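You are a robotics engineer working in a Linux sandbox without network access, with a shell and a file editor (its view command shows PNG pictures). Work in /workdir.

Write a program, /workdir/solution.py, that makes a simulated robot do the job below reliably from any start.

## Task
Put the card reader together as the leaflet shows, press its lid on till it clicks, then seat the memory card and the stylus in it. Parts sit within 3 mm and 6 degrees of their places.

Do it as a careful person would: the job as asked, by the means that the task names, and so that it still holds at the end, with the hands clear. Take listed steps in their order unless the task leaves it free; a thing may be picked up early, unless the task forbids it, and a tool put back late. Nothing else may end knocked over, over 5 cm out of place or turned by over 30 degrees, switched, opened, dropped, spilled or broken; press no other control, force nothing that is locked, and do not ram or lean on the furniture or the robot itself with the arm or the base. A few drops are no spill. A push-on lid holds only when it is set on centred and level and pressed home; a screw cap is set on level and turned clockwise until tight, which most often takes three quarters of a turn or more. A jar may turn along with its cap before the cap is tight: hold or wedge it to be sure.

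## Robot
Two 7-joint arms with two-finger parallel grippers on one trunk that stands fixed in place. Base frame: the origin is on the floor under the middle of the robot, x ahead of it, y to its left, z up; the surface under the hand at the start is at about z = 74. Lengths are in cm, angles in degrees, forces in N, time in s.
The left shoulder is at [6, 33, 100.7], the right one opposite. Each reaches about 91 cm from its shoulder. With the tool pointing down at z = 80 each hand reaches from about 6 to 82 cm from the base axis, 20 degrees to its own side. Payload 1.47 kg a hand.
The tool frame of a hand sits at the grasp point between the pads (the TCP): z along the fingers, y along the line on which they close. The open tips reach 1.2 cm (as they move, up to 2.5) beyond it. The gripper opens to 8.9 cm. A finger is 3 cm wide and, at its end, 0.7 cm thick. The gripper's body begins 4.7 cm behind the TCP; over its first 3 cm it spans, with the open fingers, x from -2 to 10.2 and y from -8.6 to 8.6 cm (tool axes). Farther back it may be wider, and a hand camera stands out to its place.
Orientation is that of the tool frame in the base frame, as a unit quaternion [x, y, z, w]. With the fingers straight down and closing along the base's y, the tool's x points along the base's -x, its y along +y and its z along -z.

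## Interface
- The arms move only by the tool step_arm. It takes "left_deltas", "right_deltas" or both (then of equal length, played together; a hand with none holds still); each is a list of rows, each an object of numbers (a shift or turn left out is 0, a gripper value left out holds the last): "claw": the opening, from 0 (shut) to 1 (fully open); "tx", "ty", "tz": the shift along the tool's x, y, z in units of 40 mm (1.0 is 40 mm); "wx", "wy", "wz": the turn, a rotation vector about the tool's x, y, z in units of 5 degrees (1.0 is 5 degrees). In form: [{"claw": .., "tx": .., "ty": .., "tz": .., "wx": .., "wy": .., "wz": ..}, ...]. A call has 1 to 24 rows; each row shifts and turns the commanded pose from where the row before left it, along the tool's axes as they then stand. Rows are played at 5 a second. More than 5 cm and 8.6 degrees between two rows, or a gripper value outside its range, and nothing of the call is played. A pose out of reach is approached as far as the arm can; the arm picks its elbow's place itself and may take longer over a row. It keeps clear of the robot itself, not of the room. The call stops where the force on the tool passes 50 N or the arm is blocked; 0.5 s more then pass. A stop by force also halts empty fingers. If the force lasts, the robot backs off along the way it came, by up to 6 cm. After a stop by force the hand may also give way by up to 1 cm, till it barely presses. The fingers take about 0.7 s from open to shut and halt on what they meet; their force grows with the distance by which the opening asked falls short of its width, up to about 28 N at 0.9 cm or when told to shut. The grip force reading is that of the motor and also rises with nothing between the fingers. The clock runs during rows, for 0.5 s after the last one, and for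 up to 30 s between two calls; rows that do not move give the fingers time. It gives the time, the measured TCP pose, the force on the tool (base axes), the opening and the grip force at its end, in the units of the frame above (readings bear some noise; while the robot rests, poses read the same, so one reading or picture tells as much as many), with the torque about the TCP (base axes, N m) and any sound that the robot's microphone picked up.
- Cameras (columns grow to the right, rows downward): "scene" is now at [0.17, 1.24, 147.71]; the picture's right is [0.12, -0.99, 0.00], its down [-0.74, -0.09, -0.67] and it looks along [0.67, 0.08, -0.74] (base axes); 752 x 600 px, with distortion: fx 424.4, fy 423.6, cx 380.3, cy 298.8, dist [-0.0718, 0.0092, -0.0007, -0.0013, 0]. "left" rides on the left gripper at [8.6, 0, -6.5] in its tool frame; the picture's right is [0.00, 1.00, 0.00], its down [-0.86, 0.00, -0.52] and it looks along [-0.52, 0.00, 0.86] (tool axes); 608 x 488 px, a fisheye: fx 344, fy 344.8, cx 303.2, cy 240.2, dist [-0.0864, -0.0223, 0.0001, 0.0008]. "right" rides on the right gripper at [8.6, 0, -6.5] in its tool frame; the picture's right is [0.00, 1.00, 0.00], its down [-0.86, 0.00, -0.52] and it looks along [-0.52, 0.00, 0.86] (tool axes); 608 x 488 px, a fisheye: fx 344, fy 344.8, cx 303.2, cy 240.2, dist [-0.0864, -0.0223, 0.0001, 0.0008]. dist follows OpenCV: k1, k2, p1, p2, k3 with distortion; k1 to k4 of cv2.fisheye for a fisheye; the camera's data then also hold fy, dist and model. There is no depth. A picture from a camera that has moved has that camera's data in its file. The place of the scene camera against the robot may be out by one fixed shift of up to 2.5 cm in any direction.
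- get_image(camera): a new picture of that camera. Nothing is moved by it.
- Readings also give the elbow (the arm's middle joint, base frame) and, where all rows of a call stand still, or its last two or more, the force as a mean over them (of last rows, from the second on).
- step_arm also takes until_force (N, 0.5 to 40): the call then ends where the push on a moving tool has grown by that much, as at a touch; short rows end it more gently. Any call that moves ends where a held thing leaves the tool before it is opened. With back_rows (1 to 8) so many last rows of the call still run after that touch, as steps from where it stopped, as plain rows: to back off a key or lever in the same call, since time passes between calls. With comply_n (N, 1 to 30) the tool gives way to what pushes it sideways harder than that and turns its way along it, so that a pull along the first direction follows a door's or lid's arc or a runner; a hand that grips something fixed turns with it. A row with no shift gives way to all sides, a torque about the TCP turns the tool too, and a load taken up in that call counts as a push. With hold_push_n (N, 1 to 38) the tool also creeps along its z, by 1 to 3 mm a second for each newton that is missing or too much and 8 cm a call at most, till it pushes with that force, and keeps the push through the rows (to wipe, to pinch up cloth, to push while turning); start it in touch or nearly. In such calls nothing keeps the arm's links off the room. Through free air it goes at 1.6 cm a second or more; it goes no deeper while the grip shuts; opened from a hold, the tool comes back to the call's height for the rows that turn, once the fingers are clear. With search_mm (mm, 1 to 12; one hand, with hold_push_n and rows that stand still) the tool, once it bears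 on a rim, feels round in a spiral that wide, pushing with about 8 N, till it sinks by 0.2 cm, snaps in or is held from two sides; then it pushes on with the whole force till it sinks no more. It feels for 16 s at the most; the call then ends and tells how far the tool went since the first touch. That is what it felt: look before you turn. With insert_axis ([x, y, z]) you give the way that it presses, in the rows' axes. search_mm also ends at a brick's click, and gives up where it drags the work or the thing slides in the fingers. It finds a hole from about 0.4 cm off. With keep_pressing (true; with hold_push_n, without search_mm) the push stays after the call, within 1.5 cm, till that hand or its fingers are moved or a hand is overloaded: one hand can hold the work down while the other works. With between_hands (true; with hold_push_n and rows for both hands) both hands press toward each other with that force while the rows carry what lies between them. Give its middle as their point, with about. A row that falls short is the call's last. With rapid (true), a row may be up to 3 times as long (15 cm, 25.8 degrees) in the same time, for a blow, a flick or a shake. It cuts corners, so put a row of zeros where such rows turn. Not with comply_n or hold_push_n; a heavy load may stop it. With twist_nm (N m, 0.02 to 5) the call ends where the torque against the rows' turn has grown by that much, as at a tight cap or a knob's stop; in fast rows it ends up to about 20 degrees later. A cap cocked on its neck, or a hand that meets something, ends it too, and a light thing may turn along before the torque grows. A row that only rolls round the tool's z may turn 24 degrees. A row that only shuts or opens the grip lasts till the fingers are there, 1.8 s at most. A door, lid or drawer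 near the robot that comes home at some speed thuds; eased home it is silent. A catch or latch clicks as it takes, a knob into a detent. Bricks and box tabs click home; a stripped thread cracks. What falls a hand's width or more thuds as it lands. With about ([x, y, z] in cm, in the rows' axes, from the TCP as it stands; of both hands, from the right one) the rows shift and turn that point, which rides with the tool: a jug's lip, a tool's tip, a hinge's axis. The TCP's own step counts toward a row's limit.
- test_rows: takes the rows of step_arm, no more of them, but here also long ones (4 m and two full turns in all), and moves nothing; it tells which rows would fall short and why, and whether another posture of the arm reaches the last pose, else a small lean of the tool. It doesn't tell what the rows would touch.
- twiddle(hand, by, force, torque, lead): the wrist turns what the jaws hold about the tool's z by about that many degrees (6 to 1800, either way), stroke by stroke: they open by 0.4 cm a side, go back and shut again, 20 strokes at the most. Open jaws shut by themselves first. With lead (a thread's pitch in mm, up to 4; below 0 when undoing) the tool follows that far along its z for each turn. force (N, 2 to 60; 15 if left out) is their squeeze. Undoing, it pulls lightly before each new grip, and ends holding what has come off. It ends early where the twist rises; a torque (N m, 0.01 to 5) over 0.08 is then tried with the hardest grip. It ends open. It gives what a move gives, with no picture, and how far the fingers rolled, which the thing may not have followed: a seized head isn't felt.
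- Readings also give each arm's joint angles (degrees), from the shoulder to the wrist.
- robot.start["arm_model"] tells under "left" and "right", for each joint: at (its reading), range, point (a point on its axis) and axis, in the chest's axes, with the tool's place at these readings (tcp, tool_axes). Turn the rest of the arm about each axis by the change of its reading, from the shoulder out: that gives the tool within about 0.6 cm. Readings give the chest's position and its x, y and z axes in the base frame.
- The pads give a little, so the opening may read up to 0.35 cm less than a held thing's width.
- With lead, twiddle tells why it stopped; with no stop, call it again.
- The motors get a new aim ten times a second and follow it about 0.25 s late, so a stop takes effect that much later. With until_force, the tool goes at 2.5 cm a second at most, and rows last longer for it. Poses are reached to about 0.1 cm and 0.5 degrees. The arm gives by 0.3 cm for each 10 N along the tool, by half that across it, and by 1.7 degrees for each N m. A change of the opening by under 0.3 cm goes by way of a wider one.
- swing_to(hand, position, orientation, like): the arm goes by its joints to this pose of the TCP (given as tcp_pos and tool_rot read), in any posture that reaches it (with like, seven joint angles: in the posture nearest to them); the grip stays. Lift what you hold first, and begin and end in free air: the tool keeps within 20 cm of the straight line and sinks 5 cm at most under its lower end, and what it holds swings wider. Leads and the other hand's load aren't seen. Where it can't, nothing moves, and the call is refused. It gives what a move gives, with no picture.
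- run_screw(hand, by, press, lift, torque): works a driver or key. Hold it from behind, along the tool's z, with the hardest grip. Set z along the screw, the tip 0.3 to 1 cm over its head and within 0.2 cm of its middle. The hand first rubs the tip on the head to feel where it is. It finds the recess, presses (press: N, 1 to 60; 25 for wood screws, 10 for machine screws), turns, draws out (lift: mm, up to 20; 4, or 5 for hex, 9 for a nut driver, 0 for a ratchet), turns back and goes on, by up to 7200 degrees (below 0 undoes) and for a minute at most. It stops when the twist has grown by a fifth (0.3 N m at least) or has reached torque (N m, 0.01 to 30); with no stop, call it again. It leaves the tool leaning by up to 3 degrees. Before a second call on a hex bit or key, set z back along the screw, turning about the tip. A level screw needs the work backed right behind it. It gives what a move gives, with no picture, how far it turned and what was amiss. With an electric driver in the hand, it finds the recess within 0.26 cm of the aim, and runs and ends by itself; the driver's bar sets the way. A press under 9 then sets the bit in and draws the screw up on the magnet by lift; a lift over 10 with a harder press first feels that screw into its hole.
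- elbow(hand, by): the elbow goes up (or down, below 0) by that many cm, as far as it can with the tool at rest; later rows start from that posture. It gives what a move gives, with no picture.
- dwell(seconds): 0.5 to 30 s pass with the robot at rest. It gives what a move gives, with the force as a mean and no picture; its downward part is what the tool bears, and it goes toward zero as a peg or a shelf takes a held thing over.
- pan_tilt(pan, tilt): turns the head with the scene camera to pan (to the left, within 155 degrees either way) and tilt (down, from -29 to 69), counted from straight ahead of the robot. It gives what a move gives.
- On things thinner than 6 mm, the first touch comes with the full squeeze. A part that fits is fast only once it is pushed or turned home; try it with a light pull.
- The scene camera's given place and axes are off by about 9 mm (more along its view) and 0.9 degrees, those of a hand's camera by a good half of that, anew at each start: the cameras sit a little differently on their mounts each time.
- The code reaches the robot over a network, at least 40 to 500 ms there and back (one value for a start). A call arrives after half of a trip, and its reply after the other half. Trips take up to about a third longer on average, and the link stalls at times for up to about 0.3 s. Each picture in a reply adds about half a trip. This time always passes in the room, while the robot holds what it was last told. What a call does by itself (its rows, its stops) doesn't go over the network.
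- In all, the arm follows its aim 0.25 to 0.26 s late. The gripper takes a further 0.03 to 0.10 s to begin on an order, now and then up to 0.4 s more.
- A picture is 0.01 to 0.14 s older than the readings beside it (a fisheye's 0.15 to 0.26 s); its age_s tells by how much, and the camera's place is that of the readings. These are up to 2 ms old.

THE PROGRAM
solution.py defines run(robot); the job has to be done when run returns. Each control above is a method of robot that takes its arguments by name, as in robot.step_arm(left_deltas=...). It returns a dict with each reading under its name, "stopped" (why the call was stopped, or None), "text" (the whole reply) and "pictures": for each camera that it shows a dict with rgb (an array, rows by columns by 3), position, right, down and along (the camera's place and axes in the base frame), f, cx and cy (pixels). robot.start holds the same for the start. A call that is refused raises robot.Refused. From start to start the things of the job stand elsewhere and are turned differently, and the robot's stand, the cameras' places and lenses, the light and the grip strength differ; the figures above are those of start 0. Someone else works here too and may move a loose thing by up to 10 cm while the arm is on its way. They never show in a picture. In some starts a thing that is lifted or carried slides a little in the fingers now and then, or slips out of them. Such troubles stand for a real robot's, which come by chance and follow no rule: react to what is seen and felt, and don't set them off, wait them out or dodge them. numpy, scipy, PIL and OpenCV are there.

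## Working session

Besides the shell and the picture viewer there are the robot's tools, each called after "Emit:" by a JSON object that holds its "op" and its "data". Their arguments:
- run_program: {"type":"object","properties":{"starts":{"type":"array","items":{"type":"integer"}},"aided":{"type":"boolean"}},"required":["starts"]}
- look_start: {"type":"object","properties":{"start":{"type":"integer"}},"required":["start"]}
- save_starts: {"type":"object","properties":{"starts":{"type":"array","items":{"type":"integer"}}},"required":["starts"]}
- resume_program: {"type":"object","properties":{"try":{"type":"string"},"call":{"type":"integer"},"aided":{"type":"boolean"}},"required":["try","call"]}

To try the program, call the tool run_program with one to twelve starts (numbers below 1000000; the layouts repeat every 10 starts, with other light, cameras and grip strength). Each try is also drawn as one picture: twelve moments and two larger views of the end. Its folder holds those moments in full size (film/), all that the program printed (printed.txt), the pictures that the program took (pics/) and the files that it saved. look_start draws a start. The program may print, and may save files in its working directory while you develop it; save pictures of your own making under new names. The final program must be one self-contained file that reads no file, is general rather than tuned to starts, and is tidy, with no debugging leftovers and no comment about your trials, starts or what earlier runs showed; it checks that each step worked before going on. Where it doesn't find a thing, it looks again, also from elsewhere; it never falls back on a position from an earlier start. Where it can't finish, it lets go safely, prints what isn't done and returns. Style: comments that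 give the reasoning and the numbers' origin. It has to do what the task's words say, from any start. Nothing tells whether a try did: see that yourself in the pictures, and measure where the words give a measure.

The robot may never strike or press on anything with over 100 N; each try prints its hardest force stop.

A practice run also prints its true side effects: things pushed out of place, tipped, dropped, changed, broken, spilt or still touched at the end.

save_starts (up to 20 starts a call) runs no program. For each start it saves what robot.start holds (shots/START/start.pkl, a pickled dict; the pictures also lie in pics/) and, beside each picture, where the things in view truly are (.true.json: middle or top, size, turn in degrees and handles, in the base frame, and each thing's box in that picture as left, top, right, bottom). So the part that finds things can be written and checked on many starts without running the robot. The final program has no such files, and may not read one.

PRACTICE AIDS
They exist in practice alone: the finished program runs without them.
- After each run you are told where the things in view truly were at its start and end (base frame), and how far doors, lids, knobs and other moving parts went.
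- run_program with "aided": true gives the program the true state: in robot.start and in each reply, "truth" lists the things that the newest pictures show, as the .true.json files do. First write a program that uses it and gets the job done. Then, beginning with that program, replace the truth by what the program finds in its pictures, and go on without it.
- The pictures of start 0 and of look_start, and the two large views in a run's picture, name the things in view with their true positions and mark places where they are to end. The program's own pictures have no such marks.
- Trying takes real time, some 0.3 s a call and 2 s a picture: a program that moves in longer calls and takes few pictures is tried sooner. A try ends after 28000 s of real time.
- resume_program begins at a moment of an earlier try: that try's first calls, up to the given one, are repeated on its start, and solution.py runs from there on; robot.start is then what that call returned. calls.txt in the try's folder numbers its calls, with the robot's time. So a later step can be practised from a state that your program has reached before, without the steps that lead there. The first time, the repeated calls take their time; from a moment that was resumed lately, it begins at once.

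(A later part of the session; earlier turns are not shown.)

```bash
cd /workdir; cat src/60_cell.py src/50_grasps.py
```

```text
# ---------------------------------------------------------------------------
# Keeping track of the things on the table
# ---------------------------------------------------------------------------
# In the leaflet's order: the part that takes each one up, its place there, and how far
# above that place it first meets something.
SEATS = {
    'board': ('shell', (-1.4, 0, 0.7), 0.6),
    'battery': ('shell', (2.9, -0.8, 0.3), 0.58),
    'sleeve': ('shell', (*SLEEVE_AT, 0.3), 0.58),
    'button': ('board', (-1.3, -0.8, 0.55), 0.56),
    'pipe': ('board', (0.8, -0.9, 0.16), 0.64),
    'lid': ('shell', (0, 0, 0.3), 0.9),
    'card': ('lid', (*CARD_AT, 0.56), 1.84),
    'stylus': ('sleeve', (0, 0, 0), 2.8),
}
STEPS = ('shell',) + tuple(SEATS)
# Things that are easy to tell come first; what they cover is not searched for the rest.
SEARCH_ORDER = HOLDERS + ('lid', 'battery', 'board', 'button', 'pipe', 'card', 'sleeve', 'stylus',
                          'shell')
SEEN = 0.42  # a right fit finds 0.5 to 0.9 of its edges, a fit to something else under 0.4
# Table points for the two hands to look at; a picture from 24 cm covers about 40 by 30 cm.
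SURVEY = [(48, 32), (48, 8), (72, 10), (72, 34), (48, -28), (50, -6), (74, -6), (74, -28)]
CLOSER_SURVEY = [(36, 20), (60, 22), (60, 46), (82, 22), (84, 4), (36, -16), (62, -16), (60, -42),
                 (84, -18)]


def nearest_alike(name, p, like):
    """Of the poses that look the same as p, the one that is turned least against another."""
    if name in REVERSIBLE and p[:3, 2] @ like[:3, 2] < 0:
        p = end_over_end(name, p)
    if name in ROUND:
        return pose(p[:3, 3], least_turn(like[:3, 2], p[:3, 2]) @ like[:3, :3])
    return max((p @ turn for turn in SYMMETRIES[name]),
               key=lambda q: np.trace(q[:3, :3].T @ like[:3, :3]))


class Cell:
    """The two arms and what is known of the table."""

    def __init__(self, robot):
        self.robot = robot
        self.arms = [Arm(robot, 'left'), Arm(robot, 'right')]
        self.things = {}  # the pose of each thing, as last seen
        self.lost = set(SEARCH_ORDER)  # things whose pose is unknown or no longer to be trusted
        self.seated = []  # the parts of the reader so far

    def other(self, arm):
        return self.arms[1 - self.arms.index(arm)]

    def standing(self, *without):
        """The things that are not in a hand."""
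        held = tuple(arm.load[0] for arm in self.arms if arm.load)
        return {name: p for name, p in self.things.items() if name not in without + held}

    def relief(self, *without):
        return Relief(self.standing(*without))

    def park(self, arm):
        """Out to the side and up, clear of the other arm and of the scene camera's view."""
        place = pose([39, 47 * arm.sign, TABLE + 24], attitude(110 * arm.sign))
        if norm(arm.aim[:3, 3] - place[:3, 3]) > 2:
            arm.travel(place, self.relief())

    def look_at(self, point, distance=24):
        """A picture of a table point, by the nearer empty hand and as much from above as may be."""
        point = np.array([point[0], point[1], TABLE])
        arm = min((arm for arm in self.arms if not arm.load), key=lambda a: -a.sign * point[1])
        self.park(self.other(arm))
        outward = unit(np.cross(point - arm.shoulder, UP))
        sight = ry(-19) @ UP  # the middle of what the fingers leave of the picture
        tools, costs = [], []
        for yaw, slope in itertools.product(range(0, 360, 30), range(0, 61, 10)):
            ray = spin(slope * outward) @ -UP
            rot = least_turn(attitude(yaw) @ sight, ray) @ attitude(yaw)
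            tools.append(pose(point - distance * ray - rot @ arm.camera_on_tool[:3, 3], rot))
            costs.append((slope / 20) ** 2 + abs(wrap(yaw - yaw_and_lean(arm.aim)[0])) / 200)
        tools, relief = np.array(tools), self.relief()
        costs += strain(arm.shoulder, tools)
        costs[relief.room(relief.wide, tools, arm.points(FULL_OPENING) * 1.1) < 3] = np.inf
        if not np.isfinite(costs.min()):
            return []
        arm.travel(tools[costs.argmin()], relief, FULL_OPENING)
        return [arm.look()]

    def survey(self):
        """The first look round: the leaflet to keep clear of, the cameras' seats, then all parts."""
        for arm in self.arms:
            self.park(arm)
        leaflet = find_leaflet(View(self.robot.get_image(camera='scene')['pictures']['scene'], Mount()))
        if leaflet is not None:
            self.things['leaflet'] = leaflet
        views = [view for point in SURVEY for view in self.look_at(point)]
        for arm in self.arms:
            calibrate([view for view in views if view.mount is arm.mount])
        if leaflet is not None:
            self.things['leaflet'] = refine_leaflet(leaflet, views)
        self.review(views)
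        recalibrate(views, self.things)
        if self.lost & set(STEPS):
            views += [view for point in CLOSER_SURVEY for view in self.look_at(point, 20)]
        self.review(views)

    def search(self, name):
        """Looks for a thing round the place where it was last seen, then all over the table."""
        rounds = [(SURVEY, 24), (CLOSER_SURVEY, 20)]
        if name in self.things:
            x, y = centre_of(name, self.things[name])[:2]
            rounds.insert(0, ([(x - 2, y + 6), (x + 2, y - 6)], 20))
        views = []
        for points, distance in rounds:
            views += [view for point in points for view in self.look_at(point, distance)]
            self.review(views)
            if name not in self.lost:
                return
        raise Trouble(f'the {name} is nowhere to be seen')

    def review(self, views):
        """Checks the known parts against new pictures, and looks in them for the lost things."""
        if self.seated:
            self.follow_reader(views)
        for name in STEPS:
            if name in self.standing() and name not in self.lost:
                self.check(name, views)
        for name in SEARCH_ORDER:
            if name in self.lost and name not in self.seated:
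                guess = find(name, views, self.standing(*self.lost))
                if guess:
                    self.things[name] = guess.pose
                    self.lost.discard(name)

    def check(self, name, views):
        """Measures a part again, if it is in sight, and notes whether it has left its place."""
        covered = 'lid' in self.seated and name in STEPS[:STEPS.index('lid')]
        near = sharpest(views, centre_of(name, self.things[name]), self.things, name, 2)
        if covered or not near or name == self.landmark() or name == 'shell' and self.seated:
            return
        guess = measure(name, self.things[name], near, self.standing())
        if guess.in_sight < 30:
            return
        if guess.agreement > SEEN:
            self.things[name] = guess.pose
        elif guess.agreement < 0.3:
            self.lost.add(name)
        if name in self.seated and (name in self.lost or not self.in_seat(name, slack=2)):
            self.seated.remove(name)

    def landmark(self):
        """The part by which the reader is best told."""
        return next((name for name in ('lid', 'board', 'shell') if name in self.seated), None)

    def move_reader(self, name, p):
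        """Takes all of the reader along to a new pose of one of its parts, flat on the table."""
        was = self.things[name]
        turn = rz(heading(p[:3, 0]) - heading(was[:3, 0]))
        change = pose([*p[:2, 3], was[2, 3]], turn) @ pose(-was[:3, 3])
        for part in self.seated:
            self.things[part] = change @ self.things[part]

    def follow_reader(self, views):
        """Finds the reader again, should it have been pushed."""
        name = self.landmark()
        near = sharpest(views, centre_of(name, self.things[name]), self.things, name, 2)
        guess = measure(name, self.things[name], near, self.standing()) if near else None
        if guess and guess.agreement < SEEN + 0.1 or name in self.lost:
            self.lost.add(name)
            guess = find(name, views, self.standing(*self.seated, *self.lost))
        if guess:
            self.move_reader(name, guess.pose)
            self.lost.discard(name)

    def seat(self, name):
        host, at, _ = SEATS[name]
        frame = self.things['shell' if host in ROUND else host]
        return pose(apply(self.things[host], at), rz(heading(frame[:3, 0])))

    def misfit(self, name):
        """How far a part is from its seat: sideways and upward (cm), tilted and turned (degrees)."""
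        p = self.things[name]
        off = inverse(nearest_alike(name, self.seat(name), p)) @ p
        return (norm(off[:2, 3]), off[2, 3], angle_between(off[:3, 2], UP),
                abs(heading(off[:3, 0])))

    def in_seat(self, name, slack=1):
        """Within two thirds of the task's 3 mm; parts lean in their play by nearly its 6 degrees."""
        return (np.abs(self.misfit(name)) < slack * np.array([0.2, 0.2, 6, 4.5])).all()

    def free_spot(self, wish, room, *without):
        """The spot nearest to a wish, in easy reach of both hands, with that much room round it."""
        spots = grid(9, 24, 1.0) + [49, 0, TABLE]
        points = np.vstack([apply(p, shape.points[::5]) for shape, p in scene_of(self.standing(*without))])
        free = np.array([norm(points[:, :2] - spot[:2], 1).min() for spot in spots])
        return spots[np.argmin(norm(spots[:, :2] - wish[:2], 1) + 4 * np.maximum(room - free, 0))]


# ---------------------------------------------------------------------------
# Grasps, and plans that lead from where a part lies to where it belongs
# ---------------------------------------------------------------------------
# Pairs of faces to hold a part by: their middle, the axis across them, the width between
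# them, their half sizes, and by how many degrees the fingers may come off the part's top.
ACROSS = {'x': rz(90), 'y': np.eye(3), 'z': rx(90)}
FACES = {
    'shell': [((0, 0, 0.8), 'y', 5.0, (2.0, 0.4), 45)],
    'board': [((-0.2, 1.2, 0.95), 'y', 0.78, (1.5, 0.63), 45),
              ((-0.2, 1.2, 0.95), 'x', 3.0, (0.39, 0.63), 45)],
    'battery': [((0, 0, 0.9), 'y', 2.8, (1.2, 0.9), 180), ((0, 0, 0.9), 'x', 2.4, (1.4, 0.9), 180),
                ((0, 0, 0.9), 'z', 1.8, (1.2, 1.4), 180)],
    'sleeve': [((0, 0, 1.4), 'y', 1.1, (0, 1.4), 180), ((0, 0, 1.4), 'z', 2.8, (0.35, 0.5), 0)],
    'button': [((0, 0, 1.05), 'y', 1.28, (0, 1.05), 180), ((0, 0, 1.1), 'z', 2.2, (0.35, 0.45), 0)],
    'pipe': [((0, 0, 1.2), 'y', 0.98, (0, 1.1), 180), ((0, 0, 1.2), 'z', 2.4, (0.3, 0.35), 0)],
    'lid': [((0, 0, 1.6), 'y', 5.6, (2.0, 0.8), 45)],
    'card': [((0, 0, 1.6), 'y', 0.21, (1.2, 1.6), 45), ((0, 0, 1.6), 'x', 2.4, (0.1, 1.6), 105)],
    'stylus': [((0, 0, 6.18), 'y', 2.05, (1.12, 0.72), 120), ((0, 0, 6.18), 'x', 2.75, (0.75, 0.72), 120),
               ((0, 0, 4.42), 'y', 1.37, (0.6, 0.6), 105), ((0, 0, 4.42), 'x', 1.37, (0.6, 0.6), 105),
               ((0, 0, 3.45), 'z', 6.9, (0.2, 0.2), 180)],
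}
DEPTHS = np.r_[0.28, 0.36, np.arange(0.5, 2.4, 0.18)]  # of the finger tips past a face's near edge
GAP = 0.35  # between each pad and the part before the fingers close


class Grasps:
    """The ways to hold a part: the tool's pose in the part's frame, the width and a cost."""

    def __init__(self, name):
        shape = SHAPES[name]
        found = []
        for middle, axis, width, (a, b), slant in FACES[name]:
            frame = pose(middle, ACROSS[axis])
            face = np.unique(np.stack(np.meshgrid(np.linspace(-a, a, 21), [0.0], np.linspace(-b, b, 21)),
                                      -1).reshape(-1, 3), axis=0)
            beside = apply(inverse(frame), np.vstack([shape.points, shape.corners]))
            beside = beside[np.abs(beside[:, 1]) > width / 2 + 0.04]
            tip = tip_depth(width)
            for angle in range(-slant, min(slant + 1, 180), 15):
                rot = ry(angle) @ DOWN
                flat, rest = face @ rot, beside @ rot
                for aside, depth in itertools.product(np.arange(-5, 6) * 0.4, DEPTHS):
                    at = np.array([aside, 0, flat[:, 2].min() + depth - tip])
                    cost = self.cost(flat - at, rest - at, width)
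                    if name in ROUND:  # the other hand's camera must see some of it under the fingers
                        cost += 1.2 * max(1.3 - (flat[:, 2].max() - at[2] - tip), 0) * (axis == 'y')
                    if np.isfinite(cost):
                        found += [(frame @ pose(rot @ at, rot @ rz(flip)), width, cost + 0.1 * abs(aside))
                                  for flip in ((0,) if name in ROUND and axis == 'y' else (0, 180))]
        self.poses, self.widths, self.costs = (np.array(column) for column in zip(*found))

    @staticmethod
    def cost(face, rest, width):
        """A grasp is the better, the deeper and longer the face lies between the pads."""
        tip, h = tip_depth(width), width / 2 + GAP
        x, y, z = np.abs(rest[:, 0]), np.abs(rest[:, 1]), rest[:, 2]
        if ((x < 1.62) & (y < h + 0.84) & (z < tip + 0.2)
                | (x < 0.85) & (y < h + 1.52) & (z < tip - 0.86) | (x < 2) & (z < tip - 3.6)).any():
            return np.inf
        inside = np.minimum(PAD - np.abs(face[:, 0]), tip - face[:, 2])
        if inside.max() < 0.2:
            return np.inf
        span = norm(np.ptp(face[inside > 0.05], axis=0))
        return 0.8 / min(inside.max(), 1.2) + 1.0 / np.clip(span, 0.1, 2.0)


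grasps_of = functools.lru_cache(None)(Grasps)


def hand_costs(arms, tools, width, relief, watched):
    """For each arm and tool pose, a cost of holding something this wide there.

    watched: the other hand is to look on from its own side.
    """
    tilt = np.degrees(np.arccos(np.clip(-tools[:, 2, 2], -1, 1)))
    roll = np.degrees(np.arcsin(np.clip(np.abs(tools[:, 2, 1]), 0, 1)))
    # The finger tips' lowest corner is a quick first test against the table.
    lowest = tools[:, 2, 3] + tip_depth(width) * tools[:, 2, 2] - 1.52 * np.abs(tools[:, 2, 0])
    costs = np.full((len(arms), len(tools)), np.inf)
    some = np.flatnonzero((tilt < 68) & (roll < 30) & (lowest > TABLE + 0.08))
    tools = tools[some]
    cost = np.array([strain(arm.shoulder, tools) for arm in arms])
    cost += (tilt[some] / 40) ** 2 + (roll[some] / 20) ** 2
    tips, links, body = hand_points(width, width + 2 * GAP)
    if watched:
        # It looks best along the line on which these fingers close.
        cost += 0.7 * tools[:, 0, 1] ** 2
        sideways = body[::3] @ tools[:, 1, :3].T
        for row, arm in zip(cost, arms):
            row[(arm.sign * sideways).min(0, initial=0) < -8] = np.inf
    for heights, points, need, price in ((relief.wide, body, 0.8, np.inf),
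                                         (relief.tight, tips, 0.08, np.inf),
                                         (relief.ample, links, 0.3, np.inf),
                                         (relief.ample, tips, 0.25, 0.6)):
        left = np.flatnonzero(np.isfinite(cost).any(0))
        cost[:, left[relief.room(heights, tools[left], points) < need]] += price
    costs[:, some] = cost
    return costs


def grasp_costs(name, p, arms, relief, watched=False):
    """For each arm and grasp: the least cost of holding a part that lies at p, and the tool's pose."""
    grasps, turns = grasps_of(name), p @ np.array(SYMMETRIES[name])
    if name in REVERSIBLE and abs(p[2, 2]) < 0.7:
        turns = np.vstack([turns, end_over_end(name, turns)])
    tools = (turns[:, None] @ grasps.poses).reshape(-1, 4, 4)
    widths = np.tile(grasps.widths, len(turns))
    costs = np.zeros((len(arms), len(tools)))
    for width in np.unique(widths):
        costs[:, widths == width] = hand_costs(arms, tools[widths == width], width, relief, watched)
    costs = costs.reshape(len(arms), len(turns), -1)
    tools = tools.reshape(len(turns), -1, 4, 4)
    return costs.min(1), tools[costs.argmin(1), np.arange(tools.shape[1])]


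class Move:
    """One pick and set-down: the arm, the grasp and its width, the part's first and last pose."""

    def __init__(self, name, arms, here, there, more=0.0, final=False):
        grasps = grasps_of(name)
        total = here[0] + there[0] + grasps.costs
        k, g = np.unravel_index(total.argmin(), total.shape)
        self.cost = total[k, g] + 2.0 + more  # each move is one more chance to drop the part
        self.arm, self.width, self.final = arms[k], grasps.widths[g], final
        self.grasp = grasps.poses[g]
        self.start, self.goal = (end[1][k, g] @ inverse(self.grasp) for end in (here, there))


def rests_at(name, spot):
    """The ways in which a part can be put down at a spot on the table."""
    return [resting(name, rz(yaw) @ rest, spot) for rest in RESTS[name] for yaw in range(0, 360, 30)
            if yaw == 0 or name not in ROUND or abs(rest[2, 2]) < 0.5]


def plan(name, p, goals, spot, arms, relief, direct=True):
    """The first move of the cheapest way from p to one of the (pose, added cost) goals, or None.

    Where no one grasp serves at both ends, or no direct way is wanted, the way leads
    through one or two rests on the table at the free spot.
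    """
    here = grasp_costs(name, p, arms, relief)
    ends = [(grasp_costs(name, goal, arms, relief, name != 'shell'), more) for goal, more in goals]

    def cheapest(moves):
        return min(moves, key=lambda move: move.cost)

    def finish(start):
        return cheapest(Move(name, arms, start, end, more, True) for end, more in ends)

    moves = [finish(here)] if direct else []
    if not moves or moves[0].cost > 8:
        rests = [grasp_costs(name, rest, arms, relief) for rest in rests_at(name, spot)]
        to_go = [finish(rest).cost for rest in rests]
        to_go = [min([cost] + [Move(name, arms, rest, other, more).cost
                               for other, more in zip(rests, to_go) if more < cost - 2])
                 for rest, cost in zip(rests, to_go)]
        # A part that is only in the way may go to a rest with no known way on.
        moves += [Move(name, arms, here, rest, more if direct else min(more, 30))
                  for rest, more in zip(rests, to_go)]
    return cheapest(moves) if np.isfinite(cheapest(moves).cost) else None
```

```bash
cd /workdir; cat src/70_job.py
```

```text
# ---------------------------------------------------------------------------
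# The job
# ---------------------------------------------------------------------------
WORK_SPOT = np.array([46.0, 0.0])  # here both hands reach the reader with any turn of the wrist
TOUCH = 3.0  # N; the force reading's noise stays under 2 N
MOST_TRIES = 14  # moves and searches for one part; one to three do when nothing goes wrong


class Job(Cell):
    """Moves the parts, and checks each move."""

    def pick(self, name, move):
        """Looks closely at a part, then grips it as planned."""
        arm, planned, tool = move.arm, move.start, move.start @ move.grasp
        self.park(self.other(arm))
        relief, opening = self.relief(), min(move.width + 4, FULL_OPENING)
        above = raised(shifted(tool, -2 * tool[:3, 2]), 2.5)
        # A second picture from beside the first tells the height of a part that isn't lying flat.
        spots = np.array([raised(above @ pose(by), up) for up in (0, 2, 4, 7, 10)
                          for by in ([0, 0, 0], [0, 6, 0], [0, -6, 0], [6, 0, 0], [-6, 0, 0])])
        cost = strain(arm.shoulder, spots) + norm(spots[:, :3, 3] - above[:3, 3], 1)
        cost[relief.room(relief.wide, spots, arm.points(opening)) < 1] = np.inf
        first, views = spots[cost.argmin()], []
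        cost[norm((spots - first)[:, :2, 3], 1) < 3] = np.inf
        for p in [spots[cost.argmin()]] * int(np.isfinite(cost.min())) + [first]:
            arm.travel(p, relief, opening)
            views.append(arm.look())
        others = scene_of(self.standing(name))
        start = best_pose(views, SHAPES[name], [planned], grid(1.2, 1.2, 0.08), others, toll=0.05)[1]
        guess = measure(name, start, views, self.things, (8, 4, 2, 1.5))
        if guess.agreement < SEEN:
            self.lost.add(name)
            raise Trouble(f'the {name} is not where it was')
        found = self.things[name] = nearest_alike(name, guess.pose, planned)
        if norm(apply(found, SHAPES[name].corners) - apply(planned, SHAPES[name].corners), 1).max() > 0.7:
            raise Trouble(f'the {name} lies differently from what was thought')

        grasp = found @ move.grasp
        target = grasp @ inverse(views[-1].tool) @ arm.tcp
        arm.travel(raised(target, 2.5), self.relief(), move.width + 2 * GAP)
        self.lost.add(name)  # from here on the fingers may have moved it
        if arm.move(target, 0.3, until_force=TOUCH + 1) and arm.tcp[2, 3] > target[2, 3] + 0.25:
            raise Trouble(f'the fingers met something on their way to the {name}')
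        arm.width = move.width
        arm.grip(0)
        if not arm.holds() or arm.opening > move.width + 0.3:
            arm.grip(arm.opening + 2 * GAP + move.width * (not arm.holds()))
            raise Trouble(f'the fingers missed the {name}')
        arm.load = (name, inverse(grasp) @ raised(found, target[2, 3] - arm.tcp[2, 3]))
        self.lost.discard(name)

    def lift(self, arm):
        """Slowly out of whatever the part stands in."""
        if arm.move(raised(arm.aim, 1.5), 0.4):
            raise Trouble(f'the {arm.load[0]} did not come up')

    def release(self, arm):
        name, in_hand = arm.load
        self.things[name] = arm.tcp @ in_hand
        arm.load = None
        arm.grip(arm.width + 2 * GAP)
        clear = raised(arm.aim, 2.4)  # the deepest grasp
        arm.play(line(arm.aim, clear, 0.4))
        arm.play([raised(clear, 1.5)] * 4, min(arm.width + 4, FULL_OPENING))

    def watch(self, holder, tool, point):
        """Sets the idle hand's camera to look aslant at a point, where the holder goes to a pose.

        The holder's own camera can't tell how a part slides or pivots between the pads;
        this one can, if it looks partly along the line on which they close.
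        """
        arm, relief = self.other(holder), self.relief()
        points = arm.points(FULL_OPENING)
        body = holder.points(min(holder.width + 4, FULL_OPENING))
        busy = np.vstack([apply(p, body) for p in (holder.aim, tool, raised(tool, 4))])
        tree, screen = KDTree(busy), KDTree(busy[norm(busy - point, 1) > 6])
        options = []
        for bearing, distance in itertools.product(range(30, 166, 15), (24, 28, 33)):
            rot = rz(bearing * arm.sign + 180) @ ry(-32) @ DOWN
            eye, _, along = (pose(rot=rot) @ arm.camera_on_tool)[:3, [3, 1, 2]].T
            place = pose(point - distance * along - eye, rot)
            place = raised(place, max(1.5 - relief.room(relief.wide, place[None], points)[0], 0))
            sight = point - np.linspace(4, distance, 15)[:, None] * along
            cost = (strain(arm.shoulder, place) + (distance - 24) / 5 + abs(bearing - 100) / 100
                    + 6 * max(0.65 - abs(along @ tool[:3, 1]), 0)
                    + 3 * (screen.query(sight)[0].min() < 2)
                    - (norm(place[:3, 3] - arm.aim[:3, 3]) < 1.5))
            # The points lie up to 3 cm apart, so 4 cm between them leave about 3 cm of air.
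            if tree.query(apply(place, points))[0].min() > 4 and np.isfinite(cost):
                options.append((cost, place))
        if not options:
            raise Trouble('the other hand has no place to look on from')
        place = min(options, key=lambda option: option[0])[1]
        if norm(place[:3, 3] - arm.aim[:3, 3]) > 1.5:
            if norm(arm.aim[:3, 3] - point) < 25:  # not straight past the holder
                self.park(arm)
            arm.travel(place, relief, FULL_OPENING)

    def both_views(self, arm):
        own, side = arm.look(), self.other(arm).look()
        side.hand += own.hand
        # The two arms' ideas of the room differ by a few millimetres; a fit may take that out.
        side.mount = Mount(side.mount.error, 0.15, 0.2)
        return [own, side]

    def held_guess(self, arm, views, others):
        """Where the held part is. Between flat pads it can only slide, or pivot about their axis."""
        name, in_hand = arm.load
        tool = views[0].tool
        pivot = pose([0, 0, tip_depth(arm.width) - 0.6])
        poses = [tool @ pivot @ pose(rot=ry(a)) @ inverse(pivot) @ in_hand
                 for a in (0, -5, 5, -10, 10, -17, 17, -25, 25)]
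        slides = grid(0.96, 0.96, 0.08) @ (tool[:3, :3] @ rx(90)).T
        p = best_pose(views, SHAPES[name], poses, slides, others, 1.5, toll=0.06)[1]
        return Guess(SHAPES[name], p, [0.3, 0.1, 0.3, 1, 4, 1.5], tool[:3, :3])

    def reader_guesses(self, name, views, others):
        """Guesses for the parts of the reader by which a part's seat is found, the surest first."""
        names = [self.landmark()] + [SEATS[name][0]] * (SEATS[name][0] != self.landmark())
        if name == 'lid':  # it hides the board
            names = ['shell', 'battery']
        was = self.things[names[0]]
        others = others + scene_of(self.standing(names[0], name))
        turns = [was @ pose(rot=rz(a)) for a in (0, -3, 3)]
        self.move_reader(names[0], best_pose(views, SHAPES[names[0]], turns, grid(0.7, 0.7, 0.07),
                                             others, 1.5, toll=0.1)[1])
        return {n: Guess(SHAPES[n], self.things[n], [0.2, 0.2, 0.1, 0.3, 0.3, 3]) for n in names}

    def adopt_reader(self, guesses):
        first = next(iter(guesses))
        if guesses[first].agreement < 0.3:
            self.lost.add(self.landmark())
            raise Trouble('the reader is not where it was')
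        self.move_reader(first, guesses[first].pose)
        for name, guess in guesses.items():
            if guess.agreement > 0.3:
                self.things[name] = guess.pose

    def sight(self, arm):
        """Measures the held part and the reader, with both hands' cameras at once."""
        name = arm.load[0]
        views = self.both_views(arm)
        held = self.held_guess(arm, views, scene_of(self.standing()))
        hosts = self.reader_guesses(name, views, [(held.shape, held.pose)])
        fit([held, *hosts.values()], views, (4, 2, 1.5), scene_of(self.standing(*hosts)),
            [views[1].mount])
        self.adopt_reader(hosts)
        if held.agreement < 0.25:
            raise Trouble(f'the {name} is not to be made out in the hand')
        arm.load = (name, inverse(views[0].tool) @ held.pose)
        # From the camera's idea of the tool's pose to the arm's own, which the moves go by.
        return arm.tcp @ inverse(views[0].tool)

    def target(self, arm):
        """The tool's pose that puts the held part in its seat."""
        name, in_hand = arm.load
        held, seat = arm.tcp @ in_hand, self.seat(name)
        if name == 'stylus' and abs(wrap(2 * heading(seat[:3, :3].T @ held[:3, 0]))) > 40:
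            seat = pose(seat[:3, 3], rz(heading(held[:3, 0])))  # it is turned once it is in
        return nearest_alike(name, seat, held) @ inverse(in_hand)

    def can_seat(self, arm):
        """Whether the arm reaches, and the fingers have room, with the part held as it now is."""
        tool, relief = self.target(arm)[None], self.relief()
        points = np.vstack(hand_points(arm.width, arm.width))
        stretch, _, twist, _ = posture(arm.shoulder, tool[0])
        return stretch < 64.4 and abs(twist) < 165 and relief.room(relief.bare, tool, points)[0] > -0.15

    def insert(self, arm, goal):
        """Carries the held part to its seat and lowers it in. Tries again where it stops on the rim."""
        name = arm.load[0]
        entry = SEATS[name][2]
        hover = entry + (3.0 if name == 'lid' else 1.4)  # the lid must leave the shell in sight
        home = goal @ inverse(arm.load[1])
        self.park(self.other(arm))
        arm.travel(raised(home, hover), self.relief())
        self.watch(arm, home, goal[:3, 3] + entry * UP)
        for attempt in range(8):
            # The clearances, 0.3 to 0.8 mm, are no wider than the arm's scatter, so a second
            # try often does it. After every other one it looks again, or feels for the hole.
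            if attempt % 2 == 0:
                arm.play(line(arm.aim, raised(home, hover), 0.4) + [raised(home, hover)] * 2)
                home = self.sight(arm) @ self.target(arm)
                if not self.can_seat(arm):
                    raise Trouble(f'the {name} has slid too far in the fingers')
                self.watch(arm, home, goal[:3, 3] + entry * UP)
            over = raised(home, entry + 0.3)
            start = raised(arm.aim, max(over[2, 3] - arm.aim[2, 3], 0))
            level = raised(over, min(start[2, 3] - over[2, 3], 0.6))
            arm.play(line(arm.aim, start, 0.3) + line(start, level, 0.4, 3) + line(level, over, 0.2),
                     until_force=2 * TOUCH)
            arm.play(line(arm.aim, over, 0.1) + line(over, raised(home, -0.3), 0.1), until_force=TOUCH)
            if not arm.holds():
                raise Trouble(f'the {name} left the fingers')
            if arm.tcp[2, 3] - home[2, 3] > 0.25 and attempt in (3, 5, 7):
                arm.play([arm.aim] * 3, hold_push_n=6, search_mm=2,
                         insert_axis=(arm.aim[:3, :3].T @ -UP).tolist())
            if arm.tcp[2, 3] - home[2, 3] < entry - 0.3:
                break
        else:
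            raise Trouble(f'the {name} does not go in')
        if arm.tcp[2, 3] - home[2, 3] > 0.1 and name != 'lid':
            arm.move(raised(arm.aim, home[2, 3] - arm.aim[2, 3] - 0.4), 0.1, until_force=8)

    def turn_in_seat(self, arm):
        name, in_hand = arm.load
        held = arm.tcp @ in_hand
        turn = rz(heading(nearest_alike(name, self.seat(name), held)[:3, 0]) - heading(held[:3, 0]))
        path = line(held, pose(held[:3, 3], turn @ held[:3, :3]), 1, 5)
        arm.play([p @ inverse(in_hand) for p in path + path[-1:]])

    def inspect(self, name, arm):
        """Looks with both cameras whether a part, let go of, is in its seat and the rest still are."""
        views = self.both_views(arm)
        hosts = self.reader_guesses(name, views, [(SHAPES[name], self.things[name])])
        others = scene_of(self.standing(name))
        seat = nearest_alike(name, self.seat(name), self.things[name])
        shifts = np.vstack([raised(np.eye(4), z)[:3, 3] + grid(0.3, 0.3, 0.1)
                            for z in np.arange(-0.3, 1.0, 0.1)])
        start = best_pose(views, SHAPES[name], [self.things[name], seat], shifts, others, 1.5, 0.05)[1]
        part = Guess(SHAPES[name], start, [0.3, 0.3, 0.3, 6, 6, 8])
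        fit([part, *hosts.values()], views, (6, 4, 2, 1.5), scene_of(self.standing(name, *hosts)),
            [views[1].mount])
        self.things[name] = part.pose
        if part.agreement < SEEN:
            self.lost.add(name)
        self.adopt_reader(hosts)
        for earlier in list(self.seated):
            self.check(earlier, views)
        return name not in self.lost and self.in_seat(name)

    def press_lid(self, arm):
        """Presses on the lid with the tips of both fingers, one over each long wall, till it clicks."""
        opening = 3.6  # the light pipe passes between the tips
        top = self.things['lid'] @ pose([0, 0, 2.4 + tip_depth(opening)])
        tools = np.array([pose(top[:3, 3], attitude(heading(top[:3, 0]) + a)) for a in (0, 180)])
        tool = tools[(strain(arm.shoulder, tools) + norm(tools - arm.aim, (1, 2))).argmin()]
        self.watch(arm, tool, self.things['lid'][:3, 3] + UP)
        arm.travel(raised(tool, 1.0), self.relief(), opening)
        arm.move(raised(tool, -1.0), 0.1, until_force=TOUCH)
        clicked = False
        for force in (12, 24, 36):
            arm.play([arm.aim] * 12, hold_push_n=force)
            clicked = 'click' in arm.reply['text']
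            if clicked:
                break
        arm.play(line(arm.aim, raised(arm.aim, 4), 0.5))
        arm.play([arm.aim] * 3, FULL_OPENING)
        self.things['lid'] = self.seat('lid')
        return clicked

    def set_down(self, arm, goal):
        """Puts the held part on the table, and sees how it has come to rest."""
        name = arm.load[0]
        self.park(self.other(arm))
        arm.travel(raised(goal @ inverse(arm.load[1]), 1.5), self.relief())
        views, others = [arm.look()], scene_of(self.standing())
        held = self.held_guess(arm, views, others)
        fit([held], views, (4, 2, 1.5), others)
        if held.agreement > SEEN:
            arm.load = (name, inverse(views[0].tool) @ held.pose)
        tool = nearest_alike(name, goal, arm.tcp @ arm.load[1]) @ inverse(arm.load[1])
        arm.play(line(arm.aim, raised(tool, 1), 0.4, 3) + line(raised(tool, 1), raised(tool, -1), 0.15),
                 until_force=TOUCH)
        self.release(arm)
        guess = measure(name, self.things[name], [arm.look()], self.things, (8, 4, 2, 1.5))
        self.things[name] = guess.pose
        if guess.agreement < SEEN:
            self.lost.add(name)

    def unload(self, arm):
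        """Puts what a hand holds on a free spot, in the way of resting that is easiest to reach."""
        name, in_hand = arm.load
        spot = self.spare_spot(name)
        goals = np.array([rest @ turn for rest in rests_at(name, spot) for turn in SYMMETRIES[name]])
        costs = hand_costs([arm], goals @ inverse(in_hand), arm.width, self.relief(), False)[0]
        as_held = resting(name, (arm.tcp @ in_hand)[:3, :3], spot)
        self.set_down(arm, goals[costs.argmin()] if np.isfinite(costs.min()) else as_held)

    def goals(self, name):
        """Where a part is to go, with an added cost for poses that need one more move."""
        if name == 'shell':
            spot = self.free_spot(WORK_SPOT, 12, name)
            return [(pose(spot, rz(yaw)), 0) for yaw in (0, 180)]
        if SEATS[name][0] not in self.seated:  # its seat is still to come: about there
            return [(pose([*WORK_SPOT, TABLE + 0.5]), 0)]
        if name == 'stylus' and not self.only_turned(name):
            return [(self.seat(name) @ pose(rot=rz(yaw)), 3 * bool(yaw)) for yaw in range(0, 180, 30)]
        return [(self.seat(name), 0)]

    def only_turned(self, name):
        return name == 'stylus' and (np.abs(self.misfit(name)[:3]) < [0.3, 0.3, 9]).all()

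    def spare_spot(self, name):
        """A free spot for a part to wait on, beside the place of the work."""
        work = self.things['shell'][:2, 3] if self.seated else self.free_spot(WORK_SPOT, 12, 'shell')
        side = 1 if centre_of(name, self.things[name])[1] > work[1] else -1
        return self.free_spot(work[:2] + [2, 17 * side], 9, name)

    def plan(self, name, direct=True):
        return plan(name, self.things[name], self.goals(name), self.spare_spot(name), self.arms,
                    self.relief(name), direct)

    def neighbours(self, name):
        """The loose parts by their distance from a part, seen from above; the nearest first."""
        def points(part):
            return apply(self.things[part], SHAPES[part].points[::4])[:, :2]

        outline = cv2.convexHull(points(name).astype(np.float32))
        return sorted((min(-cv2.pointPolygonTest(outline, tuple(q), True) for q in points(part)), part)
                      for part in STEPS if part in self.things and part not in self.seated + [name])

    def put_aside(self, name):
        move = self.plan(name, direct=False)
        if move is None:
            raise Trouble(f'there is no way to get hold of the {name}')
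        self.pick(name, move)
        self.lift(move.arm)
        self.set_down(move.arm, move.goal)

    def advance(self, name):
        """Makes the next move toward getting a part into its place."""
        for needed in (self.landmark(), name):
            if needed in self.lost:
                return self.search(needed)
        arm = next((arm for arm in self.arms if arm.load), None)
        if arm:
            if arm.load[0] != name or name == 'shell' or not self.can_seat(arm):
                return self.unload(arm)
            goal = self.target(arm) @ arm.load[1]
        else:
            distance, nearest = (self.neighbours(name) + [(np.inf, None)])[0]
            move = None if name == 'shell' and distance < 0.1 else self.plan(name)
            if move is None and distance < 6 and nearest != 'shell':
                return self.search(nearest) if nearest in self.lost else self.put_aside(nearest)
            if move is None:
                self.lost.add(name)  # a closer look may show one
                raise Trouble(f'there is no way to get hold of the {name}')
            arm, goal = move.arm, move.goal
            turning = self.only_turned(name)
            self.pick(name, move)
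            if not turning:
                self.lift(arm)
            if name == 'shell' or not move.final:
                self.set_down(arm, goal)
                if move.final and name not in self.lost:
                    self.seated.append(name)
                return None
        if self.only_turned(name):
            self.turn_in_seat(arm)
            self.watch(arm, arm.aim, centre_of(name, self.things[name]))
        else:
            self.insert(arm, goal)
        self.release(arm)
        if name == 'lid':
            self.press_lid(arm)
        if self.inspect(name, arm):
            self.seated.append(name)
        return None

    def recover(self):
        """After trouble: notes what the hands still hold, and lifts them out of the work."""
        for arm in self.arms:
            arm.play([arm.aim] * 2)
            if arm.load and not arm.holds():
                name, in_hand = arm.load
                self.things[name] = resting(name, RESTS[name][0], (arm.tcp @ in_hand)[:2, 3])
                self.lost.add(name)
                arm.load = None
            arm.move(raised(arm.aim, np.clip(TABLE + 12 - arm.aim[2, 3], 0, 4)), 0.4)
            if arm.load:
                self.things[arm.load[0]] = arm.tcp @ arm.load[1]

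    def still_to_do(self):
        return [name for name in STEPS if name not in self.seated]

    def work(self):
        """Takes the steps in their order; gives up where one of them keeps going wrong."""
        self.survey()
        tries = dict.fromkeys(STEPS, 0)
        while self.still_to_do() and max(tries.values()) < MOST_TRIES:
            name = self.still_to_do()[0]
            tries[name] += 1
            try:
                self.advance(name)
            except (Trouble, self.robot.Refused) as trouble:
                print(f'{name}: {trouble}')
                self.recover()

    def withdraw(self):
        """Puts down what is still held, and takes both hands clear."""
        for arm in self.arms:
            if arm.load:
                self.unload(arm)
        for arm in self.arms:
            self.park(arm)


def run(robot):
    job = Job(robot)
    for stage in (job.work, job.withdraw):
        try:
            stage()
        except (Trouble, robot.Refused) as trouble:
            print(trouble)
            job.recover()
    missing = job.still_to_do()
    print('Not in place: ' + ', '.join(missing) if missing else 'The card reader is put together.')
```

```bash
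cd /workdir; cat src/25_hand.py src/30_vision.py
```

```text
# ---------------------------------------------------------------------------
# The hand, in the tool's frame: the robot's description, and for the fingers
# what the hand's own camera shows of them.
# ---------------------------------------------------------------------------
DOWN = np.diag([-1.0, 1.0, -1.0])  # fingers down, camera toward the robot
FULL_OPENING = 8.88
PAD = 1.48  # half the width of a pad


def tip_depth(opening):
    """How far the finger tips reach beyond the TCP: they swing on links 5.5 cm long."""
    return np.sqrt(5.5 ** 2 - (opening / 2 - 0.9) ** 2) - 2.95


def block(x0, x1, y0, y1, z0, z1):
    return prism(rect(x0, x1, min(y0, y1), max(y0, y1)), z0, z1, (0.1, 0.1, 0.1))


@functools.lru_cache(None)
def finger_shape(opening):
    """Plate, pad and rib of both fingers. They look 2.2 mm shorter than a touch shows them to be."""
    h, t = opening / 2, tip_depth(opening) - 0.22
    solids = []
    for s in (-1, 1):
        on_plate = pose([0, s * (h + 0.09), t - 1.82], np.eye(3)[[1, 2, 0]])
        solids += [block(-1.52, 1.52, s * (h + 0.16), s * (h + 0.74), t - 3.55, t),
                   prism(oblong(3.72, 2 * PAD, 0.2), -0.07, 0.07, (0.1, 0.1, 0.1), place=on_plate),
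                   block(-0.75, 0.75, s * (h + 0.74), s * (h + 1.42), t - 3.5, t - 0.96)]
    return Shape(solids)


@functools.lru_cache(None)
def knuckle_shape(opening):
    """Rough blocks round the links and the palm, which hide the bottom of the picture."""
    h, t = opening / 2, tip_depth(opening)
    return Shape([block(-1.9, 1.9, s * (h + 0.1), s * (h + 5), -7, t - 3.3) for s in (-1, 1)]
                 + [block(-2, 2, -7, 7, -8, -3.3)], 5)


def skin(x0, x1, y0, y1, z0, z1, spacing):
    """Points all over the outside of a block, and of its mirror image on the other finger."""
    ends = np.array([[x0, y0, z0], [x1, y1, z1]])
    steps = [np.linspace(a, b, int(np.ceil((b - a) / spacing)) + 1) for a, b in ends.T]
    points = np.stack(np.meshgrid(*steps), -1).reshape(-1, 3)
    points = points[(points[:, None] == ends).any((1, 2))]
    return np.vstack([points, points * [1, -1, 1]])


@functools.lru_cache(None)
def hand_points(width, opening):
    """Points on the fingers, their links and the hand's body, between two openings."""
    shut, wide = width / 2, opening / 2
    t = max(tip_depth(width), tip_depth(opening))
    tips = np.vstack([skin(-1.52, 1.52, shut, wide + 0.74, t - 0.01, t, 0.3),
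                      skin(-0.75, 0.75, wide + 0.9, wide + 1.42, t - 0.97, t - 0.96, 0.3)]
                     + [skin(x, x, shut, wide + 0.74, t - 3.6, t, 0.35) for x in (-1.52, 1.52)])
    links = np.vstack([skin(-1.3, 1.3, shut + 0.5, wide + 2.0, t - 5.3, t - 3.9, 0.7),
                       skin(-1.3, 1.3, wide + 2.0, wide + 3.4, t - 6.7, t - 5.3, 0.7)])
    body = np.vstack([skin(-1.5, 1.5, 0.7, max(wide + 3.7, 5.0), -8, -5.2, 1.4),  # palm
                      skin(2, 10.2, 0.6, 1.8, -11, -4.7, 1.4),  # camera
                      skin(-3.8, 3.8, 0.7, 5.5, -14, -7.7, 1.6),  # housing
                      skin(-4.5, 4.5, 1.5, 4.5, -29, -14, 3.0)])  # wrist
    return np.unique(tips, axis=0), links, body


# ---------------------------------------------------------------------------
# Pictures
# ---------------------------------------------------------------------------
def tones(rgb):
    """Lightness and two colour shares. Shade changes the first alone, and contrasts not at all."""
    r, g, b = np.moveaxis(rgb, -1, 0)
    light = (r + g + b) / 3 + 0.12  # the addend keeps the grain in black from being blown up
    return np.stack([0.8 * np.log(light), (r - g) / light, ((r + g) / 2 - b) / light], -1)


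class Mount:
    """How a camera really sits, against the place and axes that its pictures give."""

    def __init__(self, error=np.eye(4), shift=1.1, turn=1.2):
        # Before any picture, it may be out by twice what the robot's description says.
        self.error = error.copy()
        self.certainty = np.diag(1 / np.repeat([shift, np.radians(turn)], 3) ** 2)


class View:
    """One picture with its camera. Colours are taken as shares of the table's."""

    def __init__(self, picture, mount, hand=()):
        self.mount, self.hand = mount, list(hand)
        axes = np.array([picture['right'], picture['down'], picture['along']]).T
        self.given = pose(picture['position'], Rotation.from_matrix(axes).as_matrix())
        self.focal = np.array([picture['f'], picture.get('fy', picture['f'])])
        self.middle = np.array([picture['cx'], picture['cy']])
        self.dist, self.fisheye = picture['dist'], picture['model'] == 'fisheye'
        self.rgb = picture['rgb']
        self.size = np.array(self.rgb.shape[1::-1])
        h, w = self.rgb.shape[:2]
        table = np.median(self.rgb[h // 12:h * 5 // 8:3, w // 6:w * 5 // 6:3], axis=(0, 1))
        self.show(self.rgb / np.maximum(table, 20))

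    def show(self, image):
        self.image = image.astype(np.float32)
        self.tones = tones(cv2.GaussianBlur(self.image, (0, 0), 0.7))

    @property
    def camera(self):
        return self.given @ self.mount.error

    def pixels(self, q):
        """Pixels of points in the camera's frame."""
        k = self.dist
        r = np.hypot(q[..., 0], q[..., 1]) + 1e-9
        if self.fisheye:
            a = np.minimum(np.arctan2(r, q[..., 2]), 1.35)  # the polynomial folds back beyond
            a2 = a * a
            scale = a * (1 + a2 * (k[0] + a2 * (k[1] + a2 * (k[2] + a2 * k[3])))) / r
        else:
            z = np.maximum(q[..., 2], r / 1.6)
            a2 = (r / z) ** 2
            scale = (1 + a2 * (k[0] + a2 * k[1])) / z
        return q[..., :2] * scale[..., None] * self.focal + self.middle

    def project(self, points):
        return self.pixels(apply(inverse(self.camera), points))

    def rays(self, uv):
        """Unit rays through pixels, in the base frame."""
        flat = (np.asarray(uv, float) - self.middle) / self.focal
        a = np.linspace(0, 1.2 if self.fisheye else 1.0, 600)
        along = self.pixels(np.stack([np.sin(a), 0 * a, np.cos(a)], 1))[:, 0]
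        a = np.interp(norm(flat, -1), (along - self.middle[0]) / self.focal[0], a)[..., None]
        return np.concatenate([unit(flat) * np.sin(a), np.cos(a)], -1) @ self.camera[:3, :3].T

    def on_level(self, uv, z):
        rays, eye = self.rays(uv), self.camera[:3, 3]
        return eye + rays * ((z - eye[2]) / np.minimum(rays[..., 2:], -0.05))

    def inside(self, uv, border=3):
        ok = ((uv > border) & (uv < self.size - 1 - border)).all(-1)
        if self.fisheye:  # its round field ends 0.9 focal lengths from the middle
            ok &= norm(uv - self.middle, -1) < 0.9 * self.focal[0] - border
        return ok

    def sample(self, uv, image=None):
        uv = uv.astype(np.float32)
        return cv2.remap(self.image if image is None else image, uv[..., 0], uv[..., 1],
                         cv2.INTER_LINEAR, borderMode=cv2.BORDER_REPLICATE)


def look_through(view, scene, rays):
    """Depth, expected colour and index of the (shape, pose) in the scene that each ray meets."""
    eye = view.camera[:3, 3]
    depth, which = np.full(len(rays), np.inf), np.full(len(rays), -1)
    colour = np.ones((len(rays), 3))
    for index, (shape, p) in enumerate(scene):
        to = apply(p, shape.centre) - eye
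        near = np.flatnonzero(to @ to - (rays @ to) ** 2 < shape.radius ** 2)
        if len(near):
            d, n, c = shape.cast(apply(inverse(p), eye), rays[near] @ p[:3, :3])
            first = d < depth[near]
            # Light comes from above: upright faces show 0.6 of a top's brightness.
            shade = 0.6 + 0.4 * np.maximum(n[first] @ p[2, :3], -0.3)
            near = near[first]
            depth[near], which[near], colour[near] = d[first], index, c[first] * shade[:, None]
    return depth, np.maximum(colour, 0.17), which  # with stray light, nothing looks darker


class Outline:
    """The edge points of a shape that a view should show, with the contrast across them."""

    def __init__(self, view, shape, p, others=(), most=600):
        eye = apply(inverse(p), view.camera[:3, 3])
        facing = np.einsum('nij,nj->ni', shape.faces, eye - shape.points) > 0
        rim = facing[:, 0] != facing[:, 1]
        keep = np.flatnonzero(np.where(shape.hollow, shape.crease,
                                       rim | shape.crease & facing[:, 0]))
        keep = keep[::1 + len(keep) // (2 * most)]
        world = apply(p, shape.points[keep])
        uv = view.project(world)
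        along = view.project(world + 0.02 * shape.tangents[keep] @ p[:3, :3].T) - uv
        across = unit(along[:, ::-1] * [1, -1])
        rays = view.rays(np.concatenate([uv - 0.9 * across, uv + 0.9 * across, uv]))
        depth, colour, which = look_through(view, [(shape, p)] + list(others) + view.hand, rays)
        n = len(keep)
        distance = norm(world - view.camera[:3, 3], 1)
        seen = (depth[2 * n:] > distance - 0.06) & view.inside(uv)
        seen &= (which[:n] == 0) | (which[n:2 * n] == 0)
        seen &= np.abs(depth[:2 * n].reshape(2, n) - distance).min(0) < 0.04 * distance
        # A finger may lie behind an edge, but where it covers a part its model is too rough.
        seen &= ((which <= len(others)) | (depth > np.tile(distance, 3))).reshape(3, n).all(0)
        contrast = tones(colour[n:2 * n]) - tones(colour[:n])
        # A colour that is not a number stands for bare metal, which may be light or dark.
        seen &= ~(norm(contrast, 1) < 0.09)
        seen &= ~np.isnan(colour[:2 * n, 0]).reshape(2, n).all(0) | shape.crease[keep]
        # Where the colours differ, they tell more than lightness, which shadows can reverse.
        coloured = norm(contrast[:, 1:], 1) > 0.25
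        contrast[coloured, 0] *= 0.3
        self.view, self.index = view, keep[seen]
        self.points, self.across = shape.points[self.index], across[seen]
        self.metal = np.isnan(contrast[seen, 0])
        self.expected = np.where(self.metal, 0.45, norm(contrast[seen], 1))
        self.direction = unit(np.nan_to_num(contrast[seen]))

    def response(self, step):
        """How much of the change in tone across each edge point (last axis but one) is as expected."""
        return np.where(self.metal, norm(step, -1), (step * self.direction).sum(-1))

    def match(self, p, reach):
        """Looks across each edge point for the picture's edge: offsets in pixels and weights."""
        if not len(self.points):
            return np.zeros(0), np.zeros(0)
        steps = np.arange(-np.ceil(2 * reach) - 5, np.ceil(2 * reach) + 6) / 2
        uv = self.view.project(apply(p, self.points))
        line = uv + steps[:, None, None] * self.across
        along = self.across[:, ::-1] * [1, -1]
        profile = sum(self.view.sample(line + k * along) for k in (-1, 0, 1)) / 3
        tone, rise, steps = tones(profile), profile[4:] - profile[:-4], steps[2:-2]
        response = self.response(tone[4:] - tone[:-4])
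        # Grain gives steps of up to about 0.025; a real edge shows at least 0.3 of the expected one.
        grain = 0.025 / (profile[2:-2].mean(-1) + 0.12)
        strength = np.clip((response - grain) / (0.06 + 0.3 * self.expected), 0, 1)
        strength[1:-1] *= (response[1:-1] >= response[:-2]) & (response[1:-1] > response[2:])
        merit = strength * (response + 0.3) * np.exp(-0.5 * (steps[:, None] / reach) ** 2)
        best, each = merit[2:-2].argmax(0) + 2, np.arange(len(uv))
        # Tones draw an edge toward its dark side, so its exact place is taken from plain colours.
        around = (rise[best + np.arange(-2, 3)[:, None], each] * rise[best, each]).sum(-1)
        peak = around[1:-1].argmax(0)
        a, b, c = (around[peak + k, each] for k in range(3))
        shift = peak - 1 + np.clip(0.5 * (a - c) / np.minimum(a - 2 * b + c, -1e-6), -1, 1)
        strength = strength[best, each]
        return np.where(strength > 0, steps[best] + shift / 2, 0), strength * self.view.inside(uv)


def nudged(p, step, about):
    """A pose after a small shift and turn (radians) about a point."""
    turn = spin(np.degrees(step[3:]))
    return pose(about + turn @ (p[:3, 3] - about) + step[:3], turn @ p[:3, :3])


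class Guess:
    """A thing's pose while it is being fitted, and how far it may be from the first guess.

    slack: shifts (cm) and turns (degrees) along the axes of frame (default: the base's).
    """

    def __init__(self, shape, p, slack, frame=None):
        self.shape, self.pose = shape, p.copy()
        frame = np.kron(np.eye(2), np.eye(3) if frame is None else frame)
        spread = np.r_[slack[:3], np.radians(slack[3:])]
        self.certainty = frame @ np.diag(1 / spread ** 2) @ frame.T
        self.moved = np.zeros(6)
        self.agreement, self.in_sight = 0.0, 0

    @property
    def centre(self):
        return apply(self.pose, self.shape.centre)


def fit(guesses, views, reaches=(8, 4, 2, 1.5), others=(), mounts=(), most=600):
    """Moves the guesses, and the mounts named, till their edges lie on those of the pictures.

    Gauss-Newton on the distances across the edges, with a search that narrows from
    round to round. Leaves in each guess the share of its edge points that were found,
    and returns how certain all the unknowns are (the inverse of their covariance).
    """
    mounts = list(mounts)
    size = 6 * (len(guesses) + len(mounts))
    moved = [g.moved for g in guesses] + [np.zeros(6) for _ in mounts]
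    for reach in reaches:
        outlines = [(i, Outline(v, g.shape, g.pose, most=most, others=list(others) + [
            (h.shape, h.pose) for h in guesses if h is not g]))
            for i, g in enumerate(guesses) for v in views
            if v.inside(v.project(g.centre), -40)]
        for _ in range(3):
            normal, pull = np.zeros((size, size)), np.zeros(size)
            for k, item in enumerate(guesses + mounts):
                normal[6 * k:6 * k + 6, 6 * k:6 * k + 6] = item.certainty
                pull[6 * k:6 * k + 6] = -item.certainty @ moved[k]
            tally = np.zeros((len(guesses), 2))
            for i, outline in outlines:
                view, guess = outline.view, guesses[i]
                offset, weight = outline.match(guess.pose, reach)
                if not len(offset):
                    continue
                tally[i] += (np.minimum(2 * weight, 1) * (np.abs(offset) < 1)).sum(), len(offset)
                # Errors along one edge go together, so a point counts as 2 pixels of noise.
                weight = weight / (1 + (offset / (0.35 * reach)) ** 2) / max(2.0, reach) ** 2
                world = apply(guess.pose, outline.points)
                q = apply(inverse(view.camera), world)
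                uv = view.pixels(q)
                slope = np.stack([((view.pixels(q + 1e-4 * e) - uv) * outline.across).sum(1)
                                  for e in np.eye(3)], 1) / 1e-4
                in_base = slope @ view.camera[:3, :3].T
                rows = np.c_[in_base, np.cross(world - guess.centre, in_base)]
                columns = np.arange(6) + 6 * i
                if view.mount in mounts:
                    rows = np.c_[rows, -slope, -np.cross(q, slope)]
                    first = 6 * (len(guesses) + mounts.index(view.mount))
                    columns = np.r_[columns, np.arange(6) + first]
                normal[np.ix_(columns, columns)] += rows.T @ (rows * weight[:, None])
                pull[columns] += rows.T @ (weight * offset)
            steps = np.linalg.solve(normal, pull).reshape(-1, 6)
            for total, step in zip(moved, steps):
                total += step
            for guess, step in zip(guesses, steps):
                guess.pose = nudged(guess.pose, step, guess.centre)
            for mount, step in zip(mounts, steps[len(guesses):]):
                mount.error = mount.error @ pose(step[:3], spin(np.degrees(step[3:])))
    for guess, (found, expected) in zip(guesses, tally):
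        guess.agreement, guess.in_sight = found / max(expected, 1), expected
    return normal
```

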